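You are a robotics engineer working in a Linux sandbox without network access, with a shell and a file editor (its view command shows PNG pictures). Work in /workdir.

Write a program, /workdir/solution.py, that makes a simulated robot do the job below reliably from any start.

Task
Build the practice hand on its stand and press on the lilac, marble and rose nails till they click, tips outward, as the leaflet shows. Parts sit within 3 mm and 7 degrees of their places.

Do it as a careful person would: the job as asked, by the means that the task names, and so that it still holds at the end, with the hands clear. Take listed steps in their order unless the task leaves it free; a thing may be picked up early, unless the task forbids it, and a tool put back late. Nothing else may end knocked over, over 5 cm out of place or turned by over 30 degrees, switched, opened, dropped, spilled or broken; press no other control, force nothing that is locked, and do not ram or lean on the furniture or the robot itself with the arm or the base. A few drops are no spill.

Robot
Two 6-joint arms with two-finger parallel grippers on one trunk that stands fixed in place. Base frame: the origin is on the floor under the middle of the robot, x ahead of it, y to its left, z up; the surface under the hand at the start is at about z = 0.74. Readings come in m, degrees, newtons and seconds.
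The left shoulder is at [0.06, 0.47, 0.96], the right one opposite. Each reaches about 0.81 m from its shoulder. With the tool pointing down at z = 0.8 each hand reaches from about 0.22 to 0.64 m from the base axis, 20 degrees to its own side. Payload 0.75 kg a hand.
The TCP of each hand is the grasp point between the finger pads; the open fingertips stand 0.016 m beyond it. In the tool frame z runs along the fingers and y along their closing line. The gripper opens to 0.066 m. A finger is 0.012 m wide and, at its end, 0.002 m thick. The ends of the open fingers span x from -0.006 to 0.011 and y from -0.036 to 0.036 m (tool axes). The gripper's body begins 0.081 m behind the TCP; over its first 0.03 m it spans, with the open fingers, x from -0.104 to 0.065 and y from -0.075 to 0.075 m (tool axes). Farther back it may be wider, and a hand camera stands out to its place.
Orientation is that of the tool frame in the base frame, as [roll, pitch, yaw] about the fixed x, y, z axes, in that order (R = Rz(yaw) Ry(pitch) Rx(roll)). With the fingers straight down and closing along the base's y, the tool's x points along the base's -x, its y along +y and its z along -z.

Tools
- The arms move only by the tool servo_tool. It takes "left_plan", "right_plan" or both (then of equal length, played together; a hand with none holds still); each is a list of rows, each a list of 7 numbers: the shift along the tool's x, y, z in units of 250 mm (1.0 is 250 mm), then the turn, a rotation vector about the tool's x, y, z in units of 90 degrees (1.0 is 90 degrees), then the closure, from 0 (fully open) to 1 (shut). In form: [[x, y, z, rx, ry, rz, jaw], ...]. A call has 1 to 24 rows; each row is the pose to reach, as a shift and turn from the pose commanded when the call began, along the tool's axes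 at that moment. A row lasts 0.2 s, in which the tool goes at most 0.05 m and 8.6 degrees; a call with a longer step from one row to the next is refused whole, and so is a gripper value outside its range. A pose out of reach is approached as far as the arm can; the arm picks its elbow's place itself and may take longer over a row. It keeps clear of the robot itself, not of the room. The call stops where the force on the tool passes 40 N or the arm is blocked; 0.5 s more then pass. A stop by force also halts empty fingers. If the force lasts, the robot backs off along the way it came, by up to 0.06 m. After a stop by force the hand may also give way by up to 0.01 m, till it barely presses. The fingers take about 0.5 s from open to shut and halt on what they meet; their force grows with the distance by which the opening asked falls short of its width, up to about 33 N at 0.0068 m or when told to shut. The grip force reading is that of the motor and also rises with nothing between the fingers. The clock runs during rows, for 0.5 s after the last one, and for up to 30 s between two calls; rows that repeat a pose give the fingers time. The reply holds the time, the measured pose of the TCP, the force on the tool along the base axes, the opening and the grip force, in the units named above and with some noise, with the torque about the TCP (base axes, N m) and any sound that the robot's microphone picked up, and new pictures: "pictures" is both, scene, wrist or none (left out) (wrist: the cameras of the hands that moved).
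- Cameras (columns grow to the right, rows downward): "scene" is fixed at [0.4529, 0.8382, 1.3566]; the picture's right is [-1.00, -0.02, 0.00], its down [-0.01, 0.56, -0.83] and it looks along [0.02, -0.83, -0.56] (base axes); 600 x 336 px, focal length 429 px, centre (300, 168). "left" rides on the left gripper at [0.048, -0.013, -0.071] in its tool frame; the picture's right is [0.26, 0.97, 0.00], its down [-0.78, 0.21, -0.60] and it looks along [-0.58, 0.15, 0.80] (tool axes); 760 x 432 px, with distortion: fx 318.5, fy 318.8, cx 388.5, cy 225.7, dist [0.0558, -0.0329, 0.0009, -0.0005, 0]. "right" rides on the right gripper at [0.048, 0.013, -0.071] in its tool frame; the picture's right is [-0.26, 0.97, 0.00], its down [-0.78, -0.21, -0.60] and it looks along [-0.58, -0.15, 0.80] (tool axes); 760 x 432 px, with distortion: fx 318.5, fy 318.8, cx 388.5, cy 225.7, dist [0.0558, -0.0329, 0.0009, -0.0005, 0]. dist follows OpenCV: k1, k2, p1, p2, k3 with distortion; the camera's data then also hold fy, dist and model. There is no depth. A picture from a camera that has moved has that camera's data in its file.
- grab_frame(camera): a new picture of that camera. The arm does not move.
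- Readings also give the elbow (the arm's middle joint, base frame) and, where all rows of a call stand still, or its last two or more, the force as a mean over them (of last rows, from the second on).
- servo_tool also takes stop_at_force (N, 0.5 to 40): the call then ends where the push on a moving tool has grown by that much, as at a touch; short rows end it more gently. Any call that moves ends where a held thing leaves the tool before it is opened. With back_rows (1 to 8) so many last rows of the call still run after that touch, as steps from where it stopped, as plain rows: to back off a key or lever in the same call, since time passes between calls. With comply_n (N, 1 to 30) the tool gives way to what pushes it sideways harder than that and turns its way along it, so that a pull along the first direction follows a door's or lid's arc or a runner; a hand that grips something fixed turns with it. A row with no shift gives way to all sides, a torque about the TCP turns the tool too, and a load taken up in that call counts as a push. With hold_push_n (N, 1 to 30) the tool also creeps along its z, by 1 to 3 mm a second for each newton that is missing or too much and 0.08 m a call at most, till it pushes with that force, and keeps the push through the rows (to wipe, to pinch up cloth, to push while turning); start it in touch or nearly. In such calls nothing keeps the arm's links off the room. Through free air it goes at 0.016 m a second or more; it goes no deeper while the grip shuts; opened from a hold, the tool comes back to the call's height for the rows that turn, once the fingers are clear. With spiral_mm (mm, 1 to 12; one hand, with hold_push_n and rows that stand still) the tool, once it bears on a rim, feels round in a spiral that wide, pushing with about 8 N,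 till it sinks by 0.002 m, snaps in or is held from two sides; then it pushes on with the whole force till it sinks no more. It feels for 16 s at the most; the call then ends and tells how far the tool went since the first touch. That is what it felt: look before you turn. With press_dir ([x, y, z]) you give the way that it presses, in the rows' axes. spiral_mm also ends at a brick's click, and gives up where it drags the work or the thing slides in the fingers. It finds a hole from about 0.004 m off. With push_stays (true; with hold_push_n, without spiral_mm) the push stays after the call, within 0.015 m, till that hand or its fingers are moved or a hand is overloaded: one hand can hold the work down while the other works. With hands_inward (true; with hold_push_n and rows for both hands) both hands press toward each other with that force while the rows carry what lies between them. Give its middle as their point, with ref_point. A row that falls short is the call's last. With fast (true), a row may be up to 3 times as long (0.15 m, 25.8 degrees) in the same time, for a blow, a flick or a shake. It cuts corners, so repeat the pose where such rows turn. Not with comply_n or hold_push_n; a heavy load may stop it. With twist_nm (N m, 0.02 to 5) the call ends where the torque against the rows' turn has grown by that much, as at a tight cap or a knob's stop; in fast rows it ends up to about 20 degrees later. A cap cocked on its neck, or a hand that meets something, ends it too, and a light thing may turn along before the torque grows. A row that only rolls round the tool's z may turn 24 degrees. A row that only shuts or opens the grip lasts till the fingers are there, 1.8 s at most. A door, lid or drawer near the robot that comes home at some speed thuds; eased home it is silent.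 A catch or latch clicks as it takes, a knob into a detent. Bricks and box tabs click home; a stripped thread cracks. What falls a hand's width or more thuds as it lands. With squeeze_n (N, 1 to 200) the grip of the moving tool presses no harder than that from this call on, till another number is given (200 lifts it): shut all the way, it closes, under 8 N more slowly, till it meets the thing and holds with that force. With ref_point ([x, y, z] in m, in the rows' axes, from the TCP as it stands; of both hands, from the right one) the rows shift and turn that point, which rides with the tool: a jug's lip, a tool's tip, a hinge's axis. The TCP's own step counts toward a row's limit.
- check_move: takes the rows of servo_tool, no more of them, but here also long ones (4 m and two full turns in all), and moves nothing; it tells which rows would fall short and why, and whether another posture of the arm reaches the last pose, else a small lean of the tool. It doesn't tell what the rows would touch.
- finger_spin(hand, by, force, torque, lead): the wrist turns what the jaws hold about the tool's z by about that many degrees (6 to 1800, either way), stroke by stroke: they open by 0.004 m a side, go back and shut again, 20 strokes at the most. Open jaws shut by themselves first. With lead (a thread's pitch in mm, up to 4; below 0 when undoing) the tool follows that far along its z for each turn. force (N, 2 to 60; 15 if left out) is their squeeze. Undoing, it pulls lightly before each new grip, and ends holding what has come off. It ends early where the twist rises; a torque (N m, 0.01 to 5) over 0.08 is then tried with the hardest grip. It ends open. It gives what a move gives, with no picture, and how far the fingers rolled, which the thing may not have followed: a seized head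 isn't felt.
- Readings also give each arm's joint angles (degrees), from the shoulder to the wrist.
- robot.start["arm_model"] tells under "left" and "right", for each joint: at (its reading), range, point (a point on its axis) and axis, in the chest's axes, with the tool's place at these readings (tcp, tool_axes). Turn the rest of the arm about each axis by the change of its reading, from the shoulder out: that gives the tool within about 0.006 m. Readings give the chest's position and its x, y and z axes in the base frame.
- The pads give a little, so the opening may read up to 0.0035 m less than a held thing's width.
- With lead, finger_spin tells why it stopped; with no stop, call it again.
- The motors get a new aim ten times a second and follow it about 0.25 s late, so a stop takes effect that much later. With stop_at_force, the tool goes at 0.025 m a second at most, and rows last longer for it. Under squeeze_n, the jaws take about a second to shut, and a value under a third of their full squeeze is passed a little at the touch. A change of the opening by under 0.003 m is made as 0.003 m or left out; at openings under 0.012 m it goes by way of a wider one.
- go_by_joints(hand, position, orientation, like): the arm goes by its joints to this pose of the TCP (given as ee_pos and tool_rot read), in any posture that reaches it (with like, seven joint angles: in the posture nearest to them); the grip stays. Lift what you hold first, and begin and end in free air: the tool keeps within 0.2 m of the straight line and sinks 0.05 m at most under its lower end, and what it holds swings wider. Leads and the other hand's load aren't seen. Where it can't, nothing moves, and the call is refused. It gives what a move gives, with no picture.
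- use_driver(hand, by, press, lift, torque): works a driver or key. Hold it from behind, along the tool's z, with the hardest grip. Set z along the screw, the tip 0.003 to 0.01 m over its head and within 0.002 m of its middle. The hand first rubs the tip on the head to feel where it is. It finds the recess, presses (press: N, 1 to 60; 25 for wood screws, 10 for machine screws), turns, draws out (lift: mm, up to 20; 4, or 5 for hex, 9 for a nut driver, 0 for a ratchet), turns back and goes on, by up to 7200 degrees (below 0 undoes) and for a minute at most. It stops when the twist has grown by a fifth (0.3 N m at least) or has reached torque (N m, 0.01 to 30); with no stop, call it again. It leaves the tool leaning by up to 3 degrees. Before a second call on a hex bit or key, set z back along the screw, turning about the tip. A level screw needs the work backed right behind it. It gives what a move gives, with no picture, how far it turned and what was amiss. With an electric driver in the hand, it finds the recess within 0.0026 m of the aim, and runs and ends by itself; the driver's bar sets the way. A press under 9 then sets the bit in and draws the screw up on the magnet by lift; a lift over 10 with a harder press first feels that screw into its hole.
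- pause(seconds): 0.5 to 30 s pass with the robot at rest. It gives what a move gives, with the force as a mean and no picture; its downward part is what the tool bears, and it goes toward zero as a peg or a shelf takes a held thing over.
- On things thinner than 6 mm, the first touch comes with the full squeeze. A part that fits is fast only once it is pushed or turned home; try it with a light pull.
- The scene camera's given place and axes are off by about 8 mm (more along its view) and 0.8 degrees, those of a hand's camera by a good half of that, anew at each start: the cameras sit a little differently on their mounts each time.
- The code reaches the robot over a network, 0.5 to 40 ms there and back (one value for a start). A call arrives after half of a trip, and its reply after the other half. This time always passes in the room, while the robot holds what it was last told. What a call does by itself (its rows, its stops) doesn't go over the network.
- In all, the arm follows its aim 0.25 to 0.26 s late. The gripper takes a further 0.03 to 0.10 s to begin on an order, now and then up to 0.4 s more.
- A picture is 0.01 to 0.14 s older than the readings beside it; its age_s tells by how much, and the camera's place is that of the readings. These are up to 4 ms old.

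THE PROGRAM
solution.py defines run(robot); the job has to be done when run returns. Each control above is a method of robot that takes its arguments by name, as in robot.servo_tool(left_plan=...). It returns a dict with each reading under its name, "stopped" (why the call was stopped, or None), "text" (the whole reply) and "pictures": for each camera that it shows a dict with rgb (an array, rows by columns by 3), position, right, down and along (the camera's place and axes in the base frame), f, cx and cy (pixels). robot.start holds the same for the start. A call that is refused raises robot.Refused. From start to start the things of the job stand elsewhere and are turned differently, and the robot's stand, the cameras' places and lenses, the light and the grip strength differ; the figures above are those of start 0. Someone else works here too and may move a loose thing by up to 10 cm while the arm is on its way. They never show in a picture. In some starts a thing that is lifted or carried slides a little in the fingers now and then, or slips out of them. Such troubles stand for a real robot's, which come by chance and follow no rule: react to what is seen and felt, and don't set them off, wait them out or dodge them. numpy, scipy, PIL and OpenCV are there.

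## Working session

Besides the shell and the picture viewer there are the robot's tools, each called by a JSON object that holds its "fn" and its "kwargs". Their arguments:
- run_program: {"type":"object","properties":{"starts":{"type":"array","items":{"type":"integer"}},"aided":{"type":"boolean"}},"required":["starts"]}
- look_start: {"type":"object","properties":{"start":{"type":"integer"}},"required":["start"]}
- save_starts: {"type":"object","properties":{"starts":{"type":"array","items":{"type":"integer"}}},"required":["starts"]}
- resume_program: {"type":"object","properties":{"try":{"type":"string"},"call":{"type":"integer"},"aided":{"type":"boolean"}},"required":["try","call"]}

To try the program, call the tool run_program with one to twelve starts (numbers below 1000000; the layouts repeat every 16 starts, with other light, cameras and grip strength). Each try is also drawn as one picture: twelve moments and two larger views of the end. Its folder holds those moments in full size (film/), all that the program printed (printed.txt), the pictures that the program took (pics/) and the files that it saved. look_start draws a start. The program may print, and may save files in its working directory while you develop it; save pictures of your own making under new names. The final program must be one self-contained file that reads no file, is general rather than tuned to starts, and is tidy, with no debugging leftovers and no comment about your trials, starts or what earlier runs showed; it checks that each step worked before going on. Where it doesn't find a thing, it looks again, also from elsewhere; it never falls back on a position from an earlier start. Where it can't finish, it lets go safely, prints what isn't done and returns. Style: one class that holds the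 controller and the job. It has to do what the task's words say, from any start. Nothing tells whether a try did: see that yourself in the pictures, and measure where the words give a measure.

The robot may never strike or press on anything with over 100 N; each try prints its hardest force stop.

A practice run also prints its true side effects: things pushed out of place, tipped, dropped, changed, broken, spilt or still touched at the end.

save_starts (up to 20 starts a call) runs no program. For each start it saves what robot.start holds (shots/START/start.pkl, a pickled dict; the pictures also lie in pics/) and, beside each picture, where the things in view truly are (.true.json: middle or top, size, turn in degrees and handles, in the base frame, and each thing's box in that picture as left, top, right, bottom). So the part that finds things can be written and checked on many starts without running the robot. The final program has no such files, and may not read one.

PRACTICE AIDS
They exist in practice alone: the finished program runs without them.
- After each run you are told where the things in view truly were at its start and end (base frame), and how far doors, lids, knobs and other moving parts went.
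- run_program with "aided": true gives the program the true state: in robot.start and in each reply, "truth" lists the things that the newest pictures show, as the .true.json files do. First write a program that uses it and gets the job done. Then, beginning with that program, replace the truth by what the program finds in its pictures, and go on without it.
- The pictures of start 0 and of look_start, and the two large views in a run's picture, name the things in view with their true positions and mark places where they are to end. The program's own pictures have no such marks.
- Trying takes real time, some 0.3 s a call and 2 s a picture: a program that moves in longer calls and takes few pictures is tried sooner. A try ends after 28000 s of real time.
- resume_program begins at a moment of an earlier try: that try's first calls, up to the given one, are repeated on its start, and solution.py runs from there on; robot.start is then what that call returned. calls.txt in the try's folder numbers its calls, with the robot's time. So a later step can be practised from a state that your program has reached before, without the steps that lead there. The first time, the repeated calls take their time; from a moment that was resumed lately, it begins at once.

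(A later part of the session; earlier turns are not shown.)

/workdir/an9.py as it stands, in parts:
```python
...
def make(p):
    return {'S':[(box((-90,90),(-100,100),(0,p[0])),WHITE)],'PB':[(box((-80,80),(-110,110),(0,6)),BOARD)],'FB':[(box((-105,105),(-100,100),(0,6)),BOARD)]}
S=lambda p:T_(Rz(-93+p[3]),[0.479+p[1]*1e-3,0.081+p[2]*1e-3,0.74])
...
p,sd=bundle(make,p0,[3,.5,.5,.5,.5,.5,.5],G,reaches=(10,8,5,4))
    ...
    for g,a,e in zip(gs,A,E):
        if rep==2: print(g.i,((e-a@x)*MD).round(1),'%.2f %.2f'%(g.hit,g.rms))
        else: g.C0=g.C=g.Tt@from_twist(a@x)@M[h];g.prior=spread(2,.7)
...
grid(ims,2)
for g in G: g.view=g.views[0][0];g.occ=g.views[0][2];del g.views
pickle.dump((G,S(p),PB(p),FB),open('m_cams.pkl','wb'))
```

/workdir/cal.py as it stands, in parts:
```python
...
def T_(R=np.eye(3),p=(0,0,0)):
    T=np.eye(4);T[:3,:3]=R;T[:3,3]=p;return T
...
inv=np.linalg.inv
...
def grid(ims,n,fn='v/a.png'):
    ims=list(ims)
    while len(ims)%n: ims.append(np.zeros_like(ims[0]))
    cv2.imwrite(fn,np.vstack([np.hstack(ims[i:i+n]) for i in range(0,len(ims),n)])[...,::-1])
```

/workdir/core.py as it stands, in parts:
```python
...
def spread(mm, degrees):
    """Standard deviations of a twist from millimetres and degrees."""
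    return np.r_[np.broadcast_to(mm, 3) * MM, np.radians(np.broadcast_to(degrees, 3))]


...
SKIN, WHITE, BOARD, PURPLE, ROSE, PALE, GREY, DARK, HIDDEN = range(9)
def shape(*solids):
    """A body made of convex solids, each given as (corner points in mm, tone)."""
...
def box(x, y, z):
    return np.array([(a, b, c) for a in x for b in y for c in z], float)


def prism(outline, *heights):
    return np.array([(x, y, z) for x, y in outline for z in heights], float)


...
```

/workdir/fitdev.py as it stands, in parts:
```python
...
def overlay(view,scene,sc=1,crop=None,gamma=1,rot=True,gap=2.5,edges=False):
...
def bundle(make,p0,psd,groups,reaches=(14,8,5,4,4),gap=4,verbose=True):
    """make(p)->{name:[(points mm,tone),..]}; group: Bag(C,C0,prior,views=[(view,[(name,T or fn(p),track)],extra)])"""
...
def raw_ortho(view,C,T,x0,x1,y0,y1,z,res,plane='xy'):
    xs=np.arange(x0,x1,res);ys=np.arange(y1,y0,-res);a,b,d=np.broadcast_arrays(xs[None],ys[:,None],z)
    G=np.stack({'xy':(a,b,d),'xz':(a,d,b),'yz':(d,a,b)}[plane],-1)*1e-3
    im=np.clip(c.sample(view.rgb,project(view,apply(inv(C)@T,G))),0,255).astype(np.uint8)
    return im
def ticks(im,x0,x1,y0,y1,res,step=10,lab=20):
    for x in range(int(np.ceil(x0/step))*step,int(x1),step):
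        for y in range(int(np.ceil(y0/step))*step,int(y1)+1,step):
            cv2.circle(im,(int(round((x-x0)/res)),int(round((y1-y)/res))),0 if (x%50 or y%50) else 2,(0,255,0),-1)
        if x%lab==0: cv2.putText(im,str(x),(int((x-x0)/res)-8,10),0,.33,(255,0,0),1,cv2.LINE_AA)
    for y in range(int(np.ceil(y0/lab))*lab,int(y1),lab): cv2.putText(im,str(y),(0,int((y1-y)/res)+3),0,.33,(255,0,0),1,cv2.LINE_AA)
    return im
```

View /workdir/v/a.png

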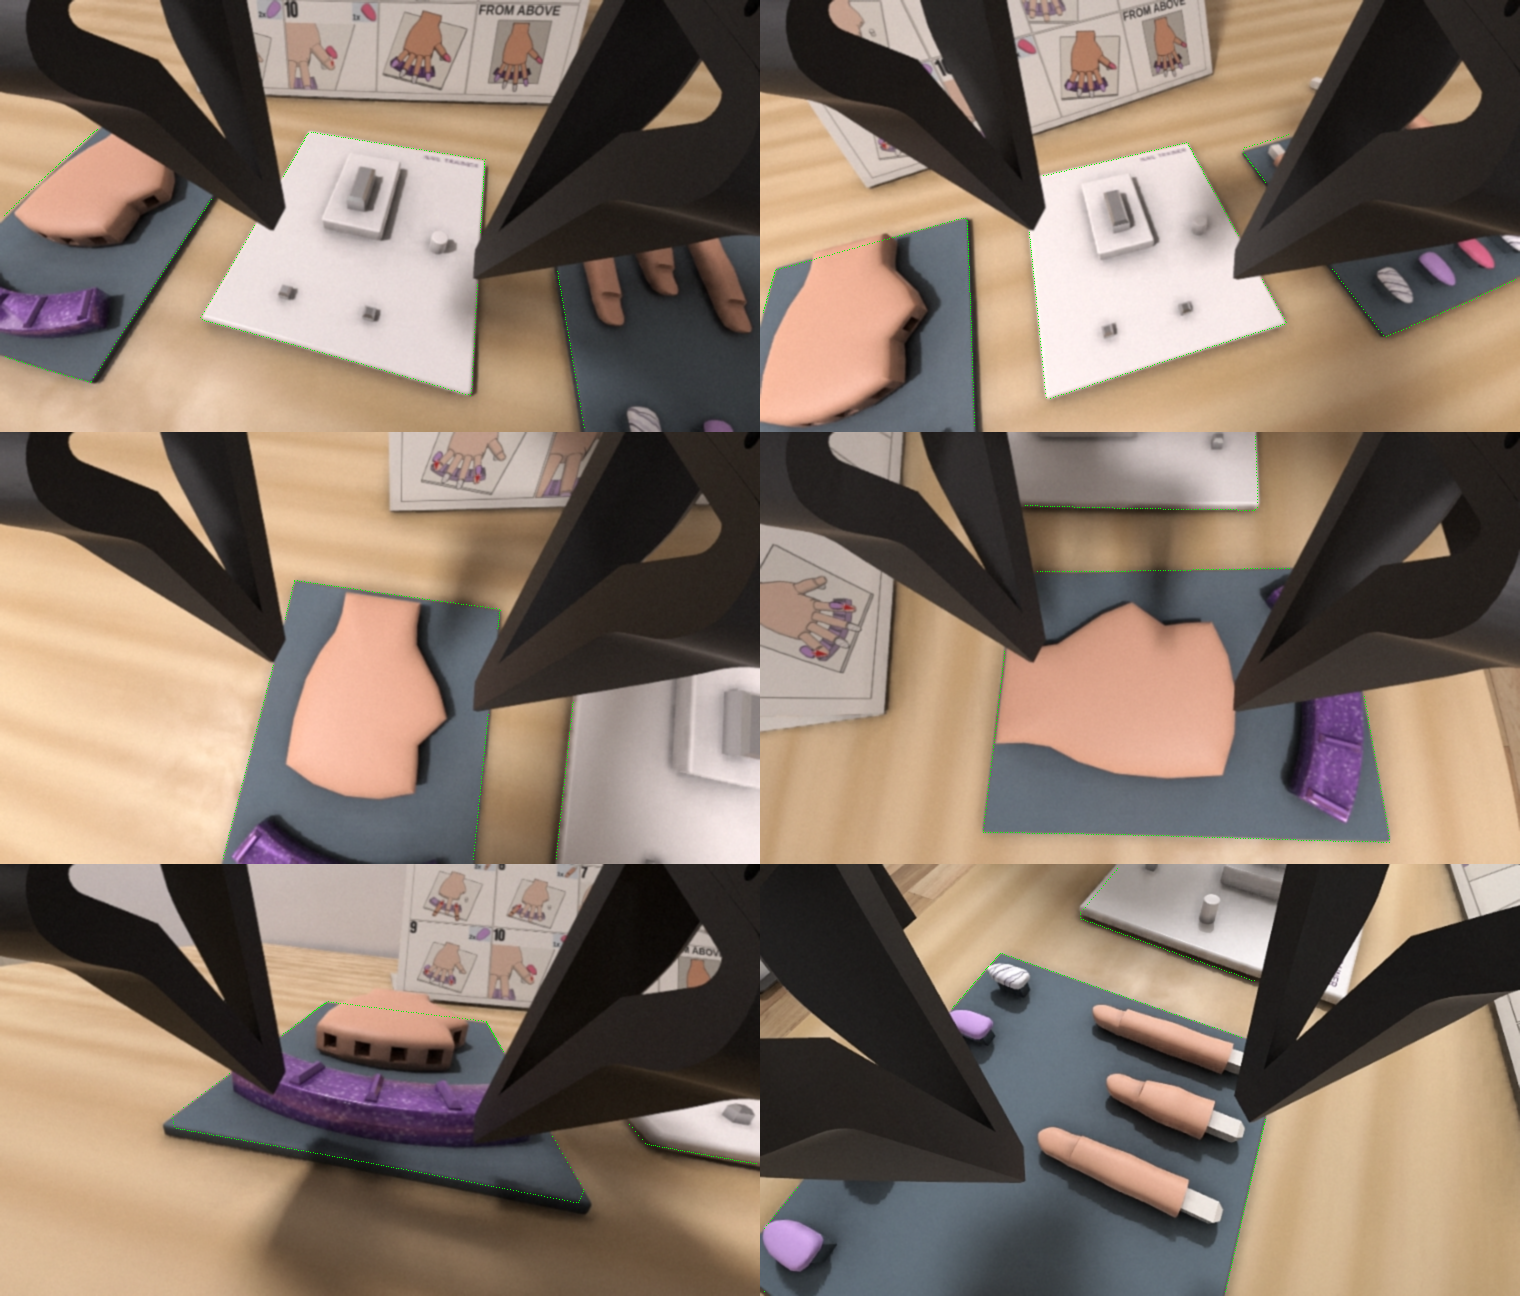

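```bash
cd /workdir && python3 - <<'EOF'
import re
s=open('an9.py').read()
s=s.replace("(0,p[0])),WHITE","(p[0]-.1,p[0])),WHITE").replace("(0,6)),BOARD","(5.9,6)),BOARD")
s=s[:s.index("ims=[]")]+s[s.index("for g in G: g.view"):]
s=s.replace("if rep==2: print(g.i,","if rep==2: print(g.i,end=' ');print(").replace("'%.2f %.2f'%(g.hit,g.rms))","end=' ')")
open('an9.py','w').write(s)
EOF
python3 an9.py; cat > an10.py <<'EOF'
from fitdev import *
G,S,PB,FB=pickle.load(open('m_cams.pkl','rb'));G={g.i:g for g in G}
ims=[]
for i,z in ((12,8),(14,8),(20,8),(12,24),(18,24),(20,24)):
    g=G[i];ims.append(ticks(raw_ortho(g.view,g.C,S,-95,95,-105,105,z,.38),-95,95,-105,105,.38))
grid(ims,3)
EOF
python3 an10.py
```

```text
tone 1 n 3171 hit 0.81 mean 0.20 rms 0.93
tone 2 n 6830 hit 0.64 mean 0.04 rms 0.57
tone 1 n 3155 hit 0.76 mean 0.00 rms 0.37
tone 2 n 6799 hit 0.62 mean -0.01 rms 0.28
[ 9.1663  0.4112  0.9997 -0.1759 -0.3615  0.8953 -0.3823] [0.0863 0.1712 0.1297 0.058  0.3307 0.1521 0.067 ]
tone 1 n 3183 hit 0.67 mean 0.22 rms 0.57
tone 2 n 6826 hit 0.58 mean 0.06 rms 0.45
[ 6.0001  0.0001  0.     -0.     -0.     -0.0001 -0.0002]
tone 1 n 3170 hit 0.74 mean 0.00 rms 0.39
tone 2 n 6849 hit 0.62 mean -0.01 rms 0.28
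[ 8.858   0.4355  0.6406 -0.1599 -0.3682  0.3725 -0.3791]
4 [ 0.3 -0.8  0.6  0.  -0.2  0. ] 12 [ 0.3 -0.1  0.3  0.1 -0.2 -0. ] 14 [ 0.3  0.4  0.4  0.1 -0.2  0.1] 16 [-0.1 -0.2 -0.1 -0.1  0.   0.1] 18 [-0.1 -0.6 -0.  -0.1  0.1 -0.1] 20 [-0.3  1.1 -0.3  0.5 -0.   0.1] 22 [-0.7 -0.8  0.  -0.2  0.3  0. ] 24 [ 0.1 -0.3  0.2  0.1  0.1 -0. ] 26 [-1.7  0.4  0.7 -0.3  0.3  0. ] 28 [-0.4 -0.9 -0.  -0.1 -0.1  0. ] 30 [ 1.5  0.7 -1.8  0.2  0.1  0. ] 32 [ 0.3  1.2 -0.1  0.2 -0.1 -0. ] 34 [ 0.5 -0.1 -0.1 -0.2  0.1 -0.1] 36 [-0.2  0.8  0.   0.1 -0.2  0.1] 38 [ 4.5  6.5 -3.4  2.2  0.1 -1.5] 40 [ 1.2  0.1 -1.1 -0.2  0.1  0.1] 42 [ 0.2 -0.1  0.6 -0.2 -0.2 -0.2] 44 [-0.2 -0.7  0.2  0.   0.2  0. ] 46 [-0.4  0.4  0.1  0.3 -0.1 -0.1] 48 [ 0.1 -0.2 -0.  -0.1 -0.1 -0.1] 50 [-0.6 -0.5 -0.2 -0.1  0.2 -0.1] 52 [ 0.3  0.2  0.1  0.1 -0.3  0.1] 54 [ 0.5 -0.5 -0.2 -0.2 -0.   0. ] 56 [-0.   0.9 -0.4  0.3  0.2 -0.2] 58 [ 0.7 -2.8  2.2 -1.3 -1.  -0.5] left [ 0.4794 -1.0795  1.2202 -0.8402 -1.3392 -2.7424] [ 1.1013 -0.1215 -4.1997 -0.0602 -0.3367  0.0429] [-0.0214  0.0333  0.0184]
62 [ 0.1 -0.   0.1 -0.  -0.1 -0.1] 64 [-1.8  2.   0.5  0.7  0.3  0.6] 66 [ 3.1  0.5  0.1 -0.1 -0.1 -0.1] 68 [-0.  -0.4 -0.  -0.  -0.1 -0.2] 70 [ 0.1  0.   0.   0.1 -0.  -0.1] 72 [-0.7 -0.8 -0.5 -0.1  0.2  0.1] 74 [ 0.5  0.2  0.   0.1 -0.1 -0.1] 76 [-0.3  0.2 -0.1  0.   0.1  0.1] 78 [ 0.  -0.1 -0.2 -0.2 -0.1  0.1] right [-0.346   0.2042 -0.4132  0.6416  1.1947  0.9737] [ 0.6678 -0.3296 -5.5373 -0.0237  0.0735  0.0152] [-0.0073  0.0314  0.0231]
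```

View /workdir/v/a.png

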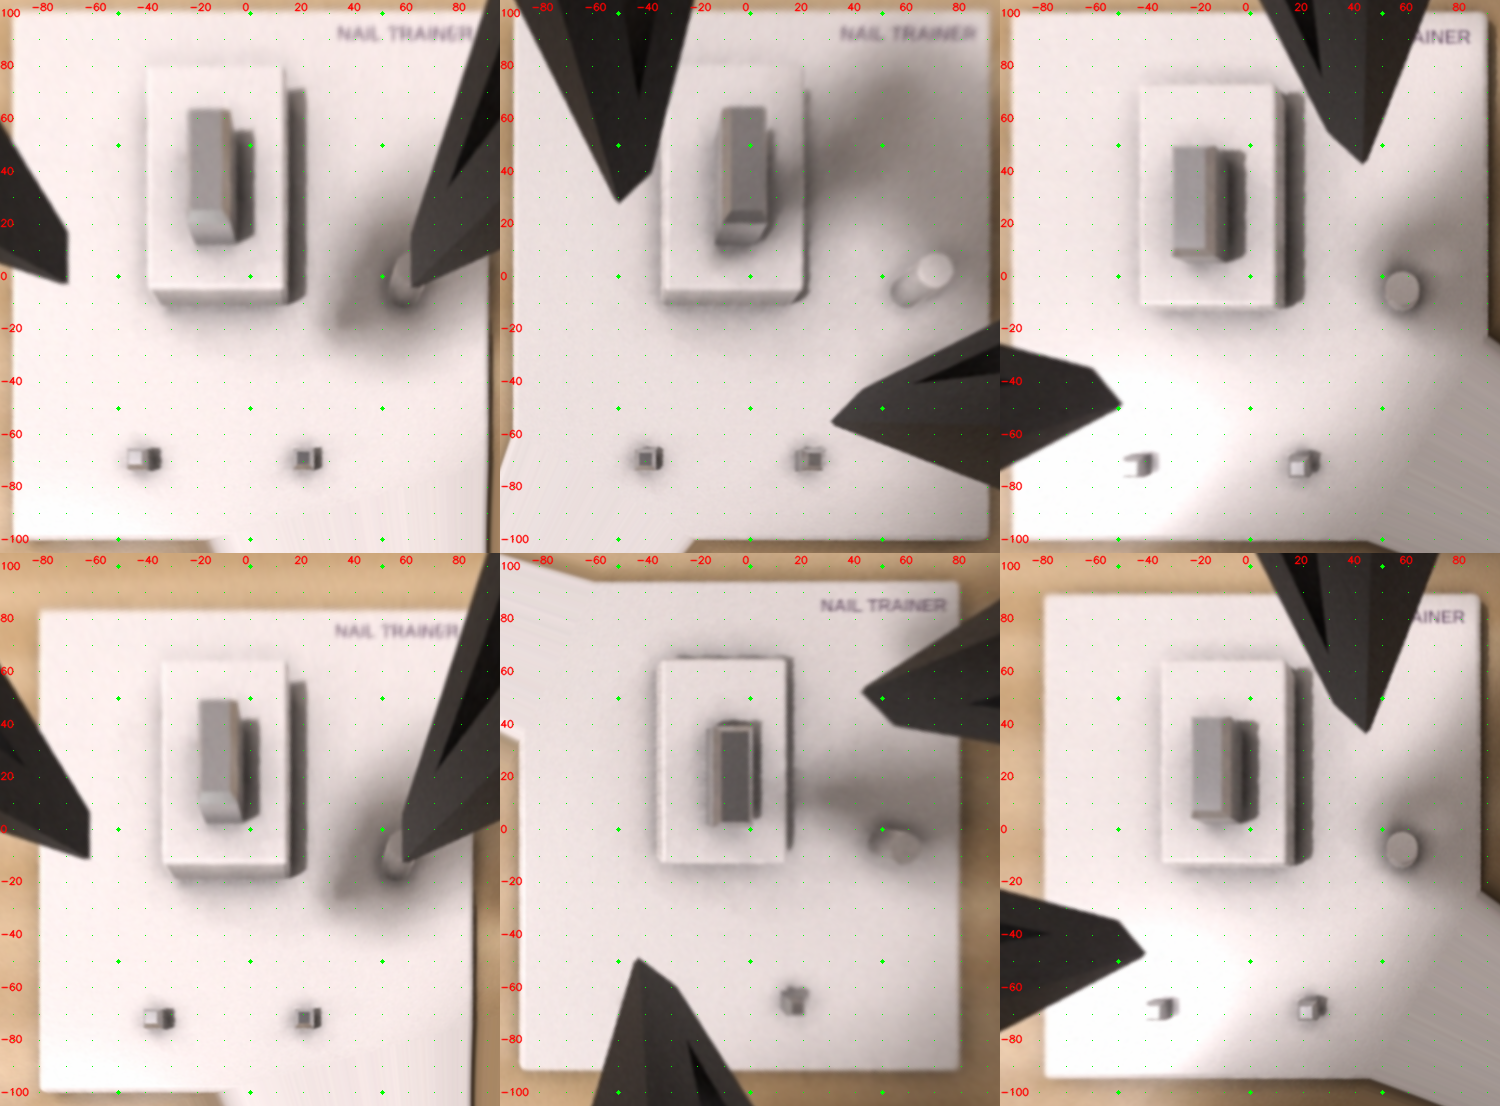

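```bash
cd /workdir && cat > an10.py <<'EOF'
from fitdev import *
G,S,PB,FB=pickle.load(open('m_cams.pkl','rb'));G={g.i:g for g in G}
P=PB@T_(Rz(0),[0.001,0.034,0.006]);Cr=PB@T_(Rz(0),[0,-0.078,0.006])
def o(i,T,b,z,res,pl='xy',gam=1): 
    g=G[i];im=raw_ortho(g.view,g.C,T,*b,z,res,pl);im=(255*(im/255)**gam).astype(np.uint8);return ticks(im,*b,res)
top=np.hstack([o(i,P,(-60,65,-75,75),23,.25) for i in (30,44,32)])
mid=np.hstack([o(54,P,(-60,65,-10,35),-64,.25,'xz',.6),o(48,P,(-60,65,-10,35),-64,.25,'xz',.6),o(36,P,(-75,50,-10,35),42,.25,'yz',.6)])
bot=np.hstack([o(i,Cr,(-75,75,-30,30),15,.2) for i in (46,58)])
bot2=np.hstack([o(i,Cr,(-75,75,-30,30),15,.2) for i in (50,52)])
cv2.imwrite('v/a.png',np.vstack([top,mid,bot,bot2])[...,::-1])
EOF
python3 an10.py
```

```text
(no output)
```

View /workdir/v/a.png

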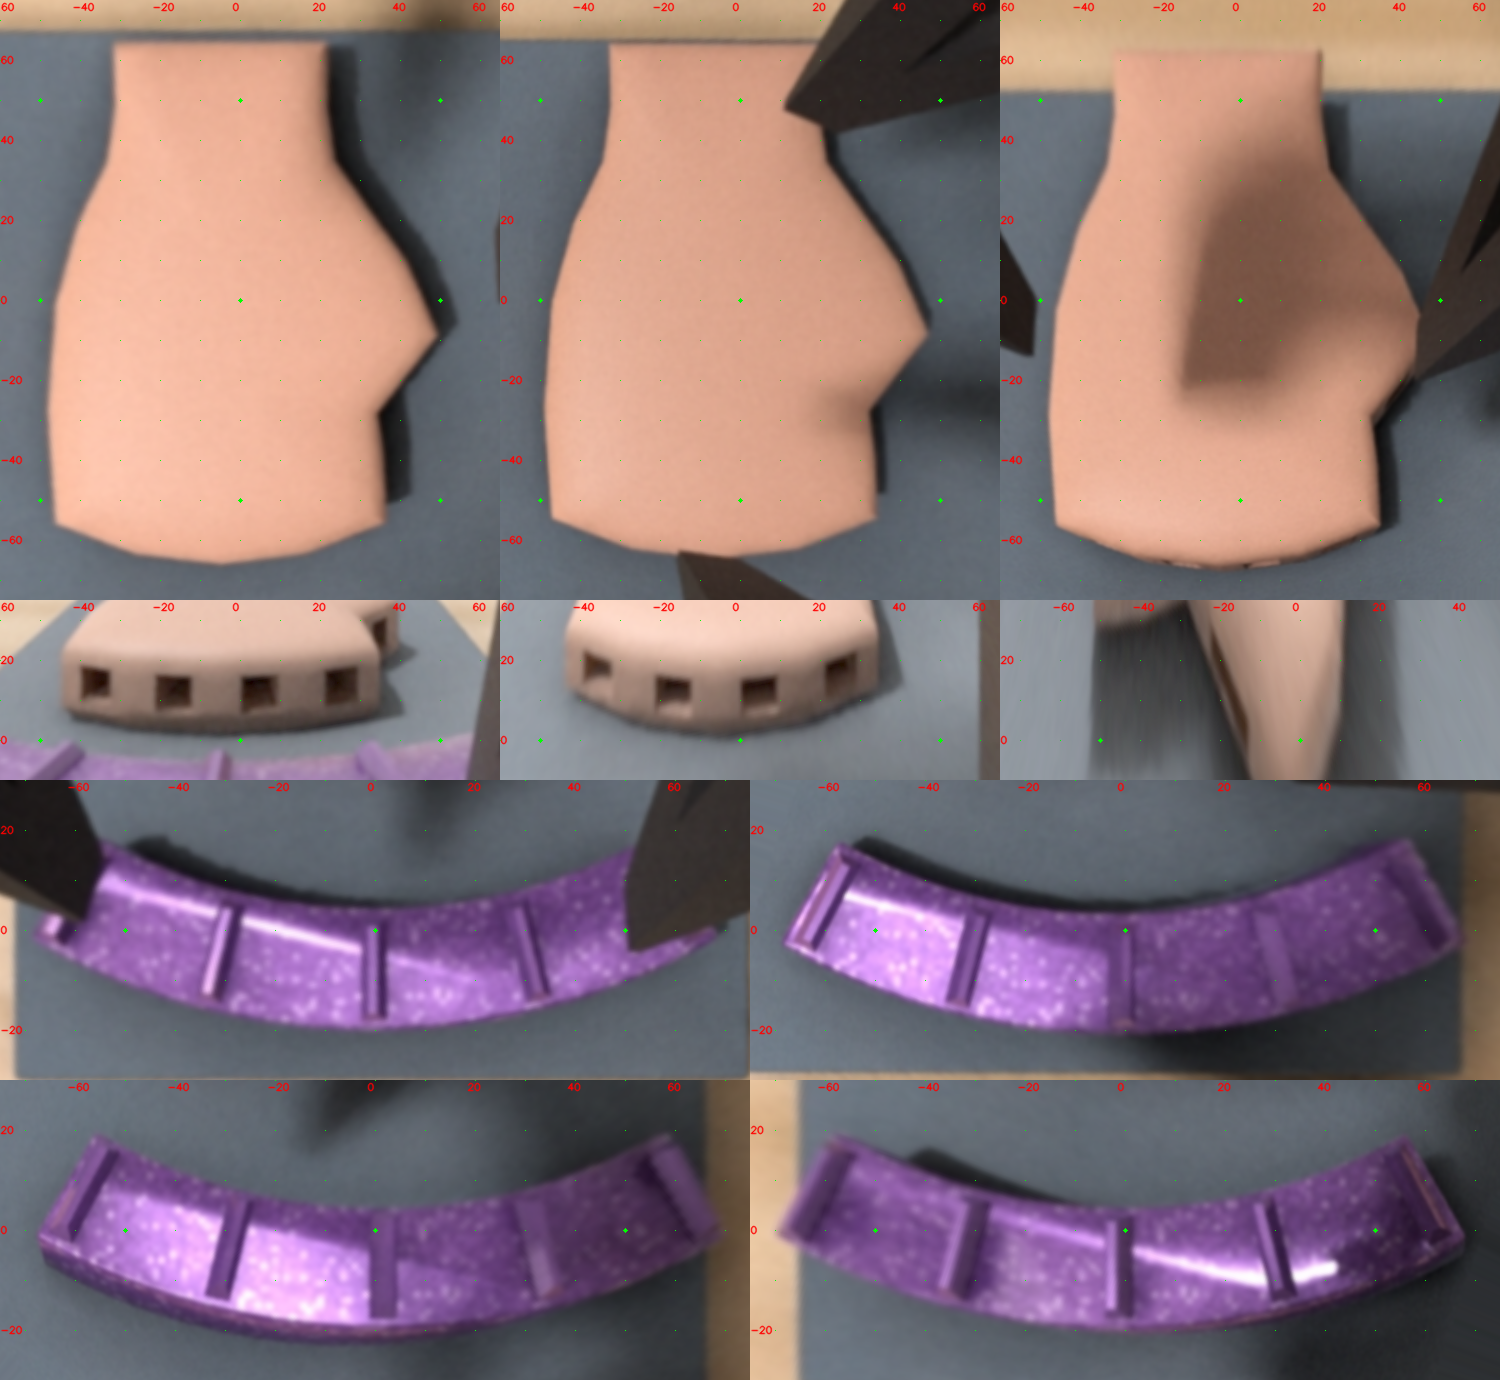

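```bash
cd /workdir && cat > an10.py <<'EOF'
from fitdev import *
G,S,PB,FB=pickle.load(open('m_cams.pkl','rb'));G={g.i:g for g in G}
def o(i,T,b,z,res,pl='xy',gam=.8): 
    g=G[i];im=raw_ortho(g.view,g.C,T,*b,z,res,pl);im=(255*(im/255)**gam).astype(np.uint8);return ticks(im,*b,res,5,10)
Fm=T_(Rz(0),[0.487,-0.17,0.746]);Ft=T_(Rz(0),[0.496,-0.13,0.746])
a=np.hstack([o(68,Fm,(-52,53,-14,98),8,.14),o(72,Fm,(-52,53,-14,98),8,.14)])
b=np.hstack([o(66,Fm,(-52,53,-6,22),0,.14,'xz'),o(66,Ft,(-52,53,-6,22),0,.14,'xz')])
N=T_(Rz(0),[0.372,-0.17,0.758])
cc=np.hstack([o(i,N,(-20,17.5,-13,13),1,.1) for i in (74,76,78)]+[o(66,N,(-20,17.5,-14,12),0,.1,'xz')])
cv2.imwrite('v/a.png',np.vstack([a[:,:1500],b[:,:1500],cc[:,:1500]])[...,::-1])
EOF
python3 an10.py; python3 - <<'EOF'
import pickle,cv2,numpy as np
L=pickle.load(open('/workdir/runs/005_start15/log.pkl','rb'))
ims=[]
for i,(x,y) in ((80,(330,85)),(80,(380,190)),(84,(425,170)),(84,(300,190)),(86,(465,45)),(82,(410,140)),(78,(440,190)),(86,(380,170))):
    im=L[i][2]['pictures']['right']['rgb'][max(0,y-50):max(0,y-50)+100,x-62:x+63][::-1,::-1,::-1]
    ims.append(cv2.resize((255*(im/255)**.7).astype(np.uint8),None,fx=3,fy=3,interpolation=cv2.INTER_CUBIC))
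cv2.imwrite('/workdir/v/b.png',np.vstack([np.hstack(ims[:4]),np.hstack(ims[4:])]))
EOF
```

```text
(no output)
```

View /workdir/v/a.png

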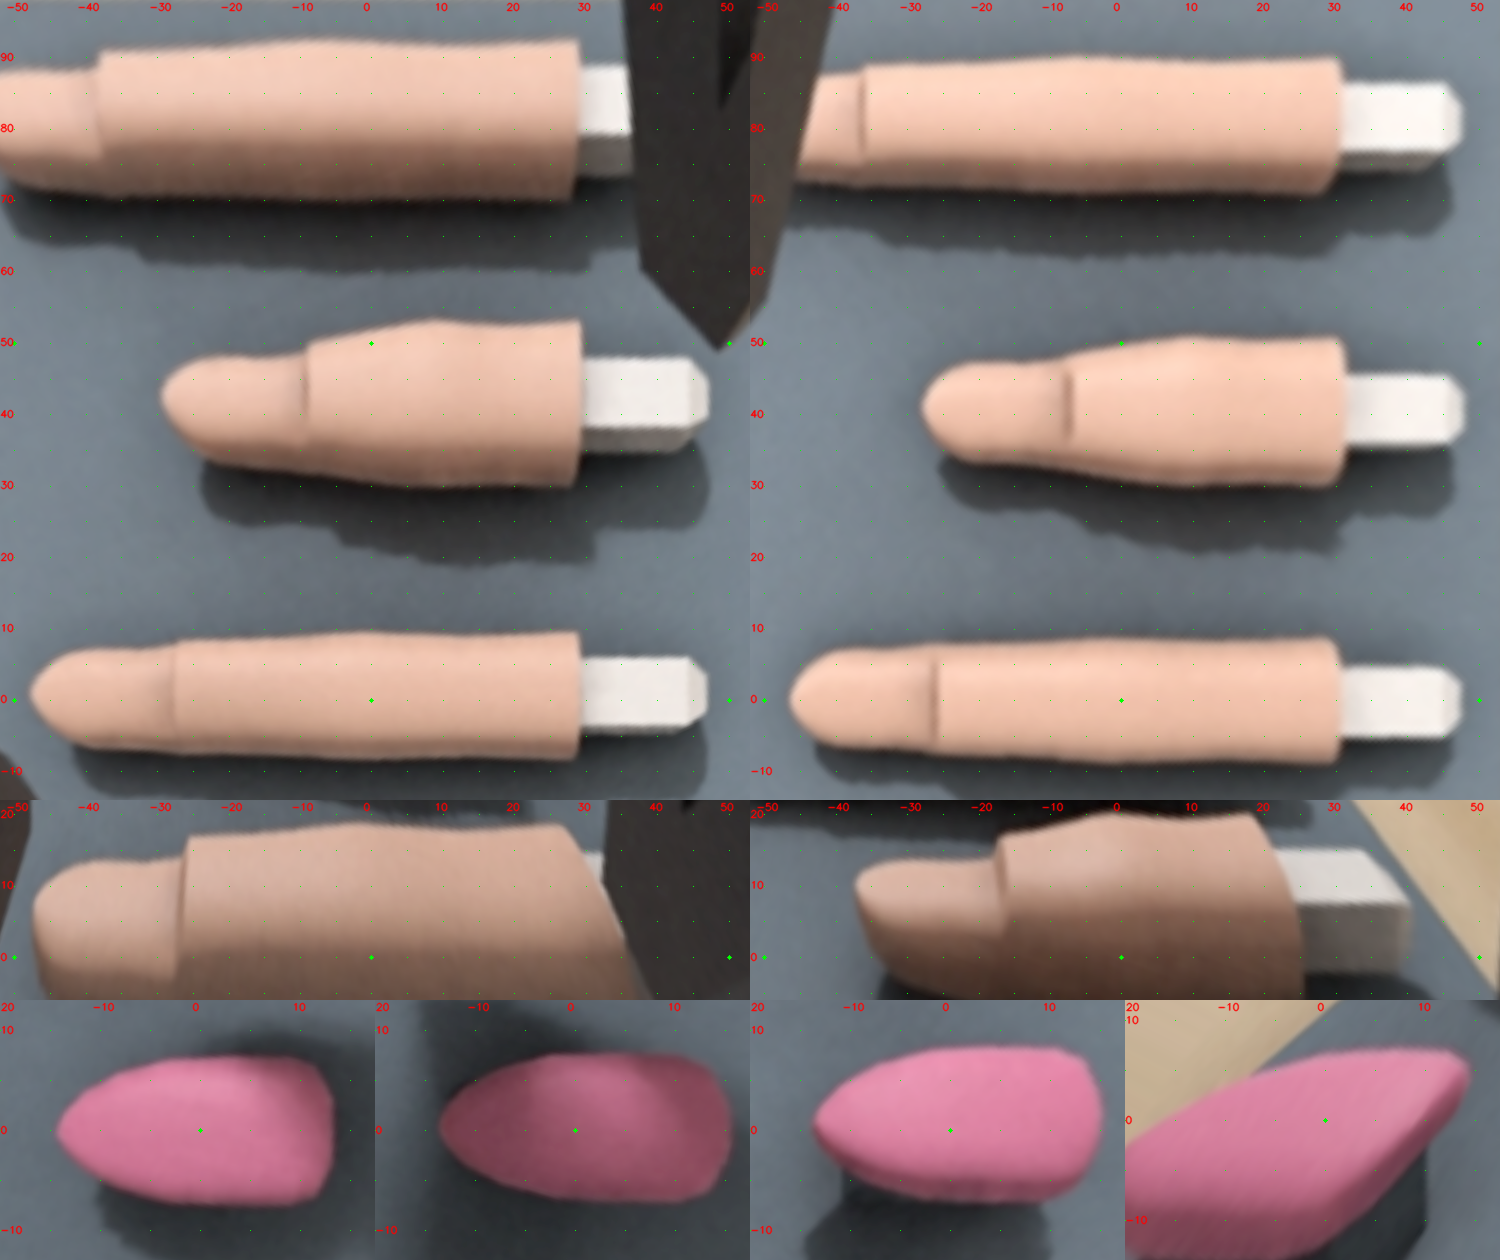

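View /workdir/v/b.png

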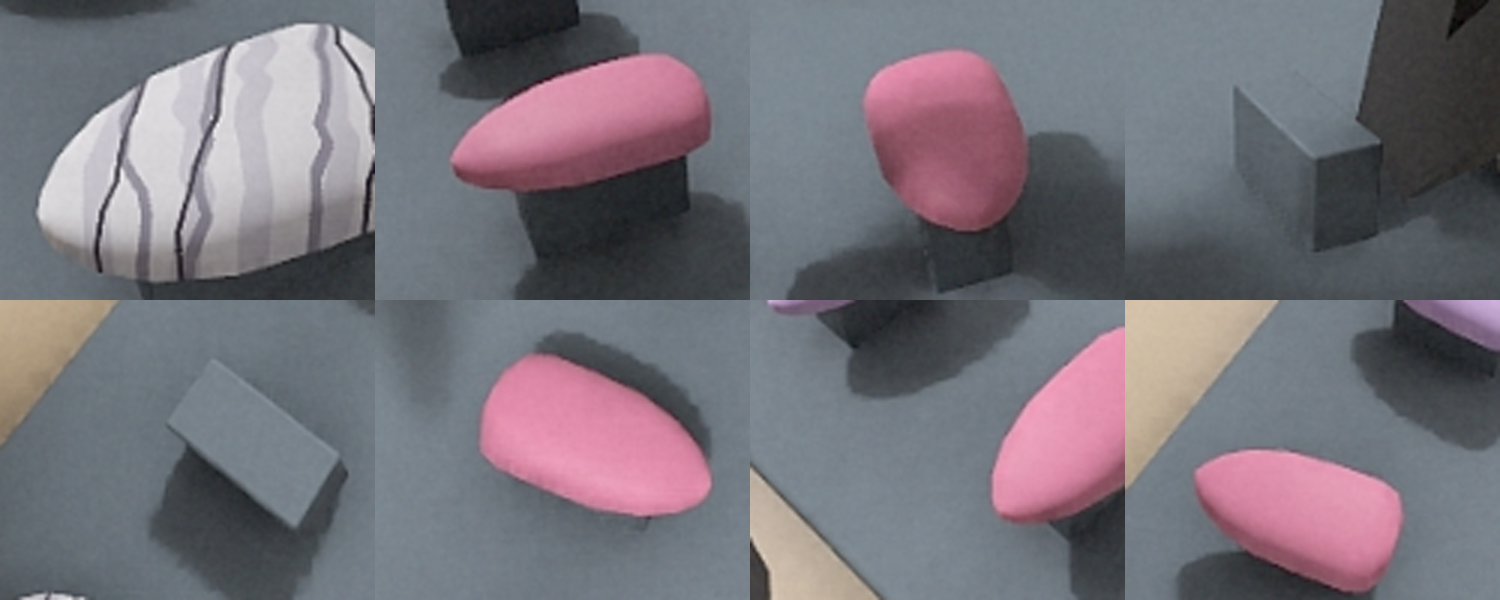

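```bash
cd /workdir && cat > an11.py <<'EOF'
from fitdev import *
G,S,PB,FB=pickle.load(open('m_cams.pkl','rb'))
P0=dict(plate=(9,2),kx=(-10,2),ky=(24,2),kw=(8,1),kl=(20,2),kz=(24,2),kc=(2.5,1),kh=(35,1),sx1=(-40,2),sx2=(20,2),sy=(-69,2),sw=(4,1),sh=(15,2),sc=(1.5,.5),
 Sx=(0,.5),Sy=(0,.5),Sa=(0,.4),Bx=(0,.5),By=(0,.5),Ba=(0,.4),Px=(0,1),Py=(0,1),Pa=(0,.5),Cx=(0,1),Cy=(0,1),Ca=(0,.5),
 pz0=(3,2),pz1=(20,2),pz2=(25,.3),ps2=(.9,.05),ps0=(.95,.05),pr=(88,3),pa1=(7,1),pa2=(21,1),hw=(4.6,.5),hh=(4.6,.5),hz=(12.5,1),hx1=(10.7,1),hx2=(31.5,1),tx=(47.5,1),ty=(-18,1),
 cr0=(118,3),cr1=(140,3),cc=(129,.01),ca=(29,1),ch=(15,2),cb=(0,1))
OUT=[(-26,65),(27,65),(27,49),(29,35),(47,9),(55,-8),(40,-28),(42,-55),(22,-63),(0,-65.5),(-22,-63),(-41,-55),(-43,-28),(-41,-1),(-35,20),(-28,35),(-26.5,49)]
for i,(x,y) in enumerate(OUT): P0[f'x{i}']=(x,1.5 if i!=9 else .01);P0[f'y{i}']=(y,1.5)
names=list(P0);D=lambda p:Bag(**dict(zip(names,p)))
def peg(x,y,w,l,z0,z1,z2,ch): return np.vstack([box((x-w,x+w),(y-l,y+l),(z0,z1)),box((x-w+ch,x+w-ch),(y-l+ch,y+l-ch),(z2,))])
def make(p):
    d=D(p);O=np.array([(getattr(d,f'x{i}'),getattr(d,f'y{i}')) for i in range(len(OUT))])
    st=[(box((-90,90),(-100,100),(d.plate-.1,d.plate)),WHITE),(box((-35,15),(-13,65),(d.plate,d.kz)),WHITE),(peg(d.kx,d.ky,d.kw,d.kl,d.kz,d.kh,38,d.kc),GREY)]
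    st+=[(peg(x,d.sy,d.sw,d.sw,d.plate,d.sh-2,d.sh,d.sc),GREY) for x in (d.sx1,d.sx2)]
    def lay(ix): return np.vstack([prism(O[ix]*d.ps0,0),prism(O[ix],d.pz0,d.pz1),prism(O[ix]*d.ps2,d.pz2)])
    pa=[(lay(ix),SKIN) for ix in ([0,1,2,16],[16,2,3,15],[3,6,7,8,9,10,11,12,13,14,15],[3,4,5,6,13])]
    for (a,b),x in (((7,8),d.hx2),((8,9),d.hx1),((9,10),-d.hx1),((10,11),-d.hx2),((5,6),d.tx)):
        t=(O[b]-O[a])/np.linalg.norm(O[b]-O[a]);n=np.array([-t[1],t[0]]);m=O[a]+t*(x-O[a][0])/t[0]
        pa.append((prism([m+t*d.hw*s+n*k for s in (1,-1) for k in (-.1,.1)],d.hz-d.hh,d.hz+d.hh),GREY))
    A=np.radians(np.linspace(-d.ca,d.ca,9));arc=lambda r,a:(r*np.sin(a),d.cc-9-r*np.cos(a))
    cr=[(prism([arc(r,a) for r in (d.cr0,d.cr1) for a in A[i:i+2]],d.cb,d.ch),PURPLE) for i in range(8)]
    for a in np.radians([-27.8,-14,0,14,27.8]): cr.append((prism([arc(r,a+s*.012) for r in (d.cr0+2,d.cr1-2) for s in (1,-1)],d.ch-1,20),PURPLE))
    return {'S':st,'PB':[(box((-80,80),(-110,110),(5.9,6)),BOARD)],'FB':[(box((-105,105),(-100,100),(5.9,6)),BOARD)],'P':pa,'C':cr}
def mv(k,x,y,z,a): return lambda p:(lambda d:T_(Rz(a+getattr(d,k+'a')),[x+getattr(d,k+'x')*1e-3,y+getattr(d,k+'y')*1e-3,z]))(D(p))
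W=[('S',mv('S',.479,.081,.74,-93),True),('PB',mv('B',.448,.303,.74,-90),True),('FB',FB,True),('P',mv('P',.482,.308,.746,-90),True),('C',mv('C',.37,.303,.746,-90),True)]
G=[g for g in G if g.h=='left']
for g in G: g.views=[(g.view,W,g.occ)];g.C=g.C0;g.prior=spread(1,.3)
p0=np.array([P0[n][0] for n in names],float);ps=[P0[n][1] for n in names]
p,sd=bundle(make,p0,ps,G,reaches=(10,8,6,5,4,4))
print(' '.join(f'{n}={v:.2f}({s:.2f})' for n,v,s in zip(names,p,sd)))
print([(g.i,round(float(g.rms),2)) for g in G])
B={k:shape(*v) for k,v in make(p).items()}
ims=[]
for g in G:
    if g.i in (24,38,42,56,48,44): ims.append(overlay(g.view,[(B[k],inv(g.C)@(T(p) if callable(T) else T)) for k,T,_ in W]+g.occ,1.5,(130,0,640,290),gamma=.7))
grid(ims,2)
EOF
time python3 an11.py
```

```text
tone 0 n 2489 hit 0.77 mean -0.02 rms 0.43
tone 1 n 2759 hit 0.77 mean 0.01 rms 0.36
tone 2 n 4369 hit 0.66 mean -0.03 rms 0.31
tone 3 n 1882 hit 0.68 mean -0.01 rms 0.52
tone 6 n 1652 hit 0.60 mean -0.03 rms 0.69
plate=8.69(0.08) kx=-8.35(0.10) ky=20.58(0.14) kw=8.41(0.11) kl=17.93(0.12) kz=23.56(0.20) kc=2.22(0.27) kh=34.69(0.40) sx1=-38.77(0.14) sx2=21.65(0.19) sy=-69.85(0.09) sw=3.97(0.06) sh=17.45(0.29) sc=1.43(0.32) Sx=0.58(0.13) Sy=0.06(0.11) Sa=-0.20(0.04) Bx=-0.24(0.19) By=-0.08(0.12) Ba=-0.35(0.04) Px=0.48(0.40) Py=-0.19(0.26) Pa=-0.16(0.22) Cx=-2.32(0.33) Cy=0.19(0.14) Ca=-0.42(0.06) pz0=4.19(0.09) pz1=19.45(0.11) pz2=24.08(0.22) ps2=0.86(0.01) ps0=0.88(0.01) pr=88.00(3.00) pa1=7.00(1.00) pa2=21.00(1.00) hw=4.62(0.06) hh=4.40(0.07) hz=11.75(0.10) hx1=10.76(0.09) hx2=31.66(0.09) tx=47.31(0.19) ty=-18.00(1.00) cr0=114.24(0.27) cr1=137.72(0.28) cc=129.00(0.01) ca=29.45(0.07) ch=17.18(0.09) cb=0.92(0.10) x0=-26.45(0.52) y0=65.85(0.45) x1=27.65(0.54) y1=65.33(0.44) x2=27.16(0.49) y2=48.69(1.27) x3=29.16(0.45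) y3=35.28(0.60) x4=47.25(0.48) y4=9.49(0.80) x5=54.98(0.24) y5=-8.68(0.46) x6=40.06(0.20) y6=-27.88(0.48) x7=41.95(0.13) y7=-55.80(0.42) x8=22.29(0.69) y8=-63.31(0.42) x9=-0.00(0.01) y9=-66.07(0.39) x10=-21.31(0.61) y10=-63.28(0.42) x11=-41.63(0.13) y11=-55.48(0.43) x12=-43.36(0.17) y12=-27.69(1.02) x13=-41.39(0.26) y13=-0.57(0.66) x14=-35.67(0.48) y14=20.15(1.08) x15=-28.36(0.51) y15=35.40(0.99) x16=-26.18(0.48) y16=49.16(1.10)
[(4, 0.41), (12, 0.42), (14, 0.34), (16, 0.32), (18, 0.42), (20, 0.4), (22, 0.52), (24, 0.49), (26, 0.62), (28, 0.42), (30, 0.44), (32, 0.37), (34, 0.34), (36, 0.41), (38, 0.39), (40, 0.43), (42, 0.5), (44, 0.38), (46, 0.43), (48, 0.46), (50, 0.5), (52, 0.41), (54, 0.43), (56, 0.52), (58, 0.45)]
real	0m7.830s
user	0m8.365s
sys	0m0.650s
```

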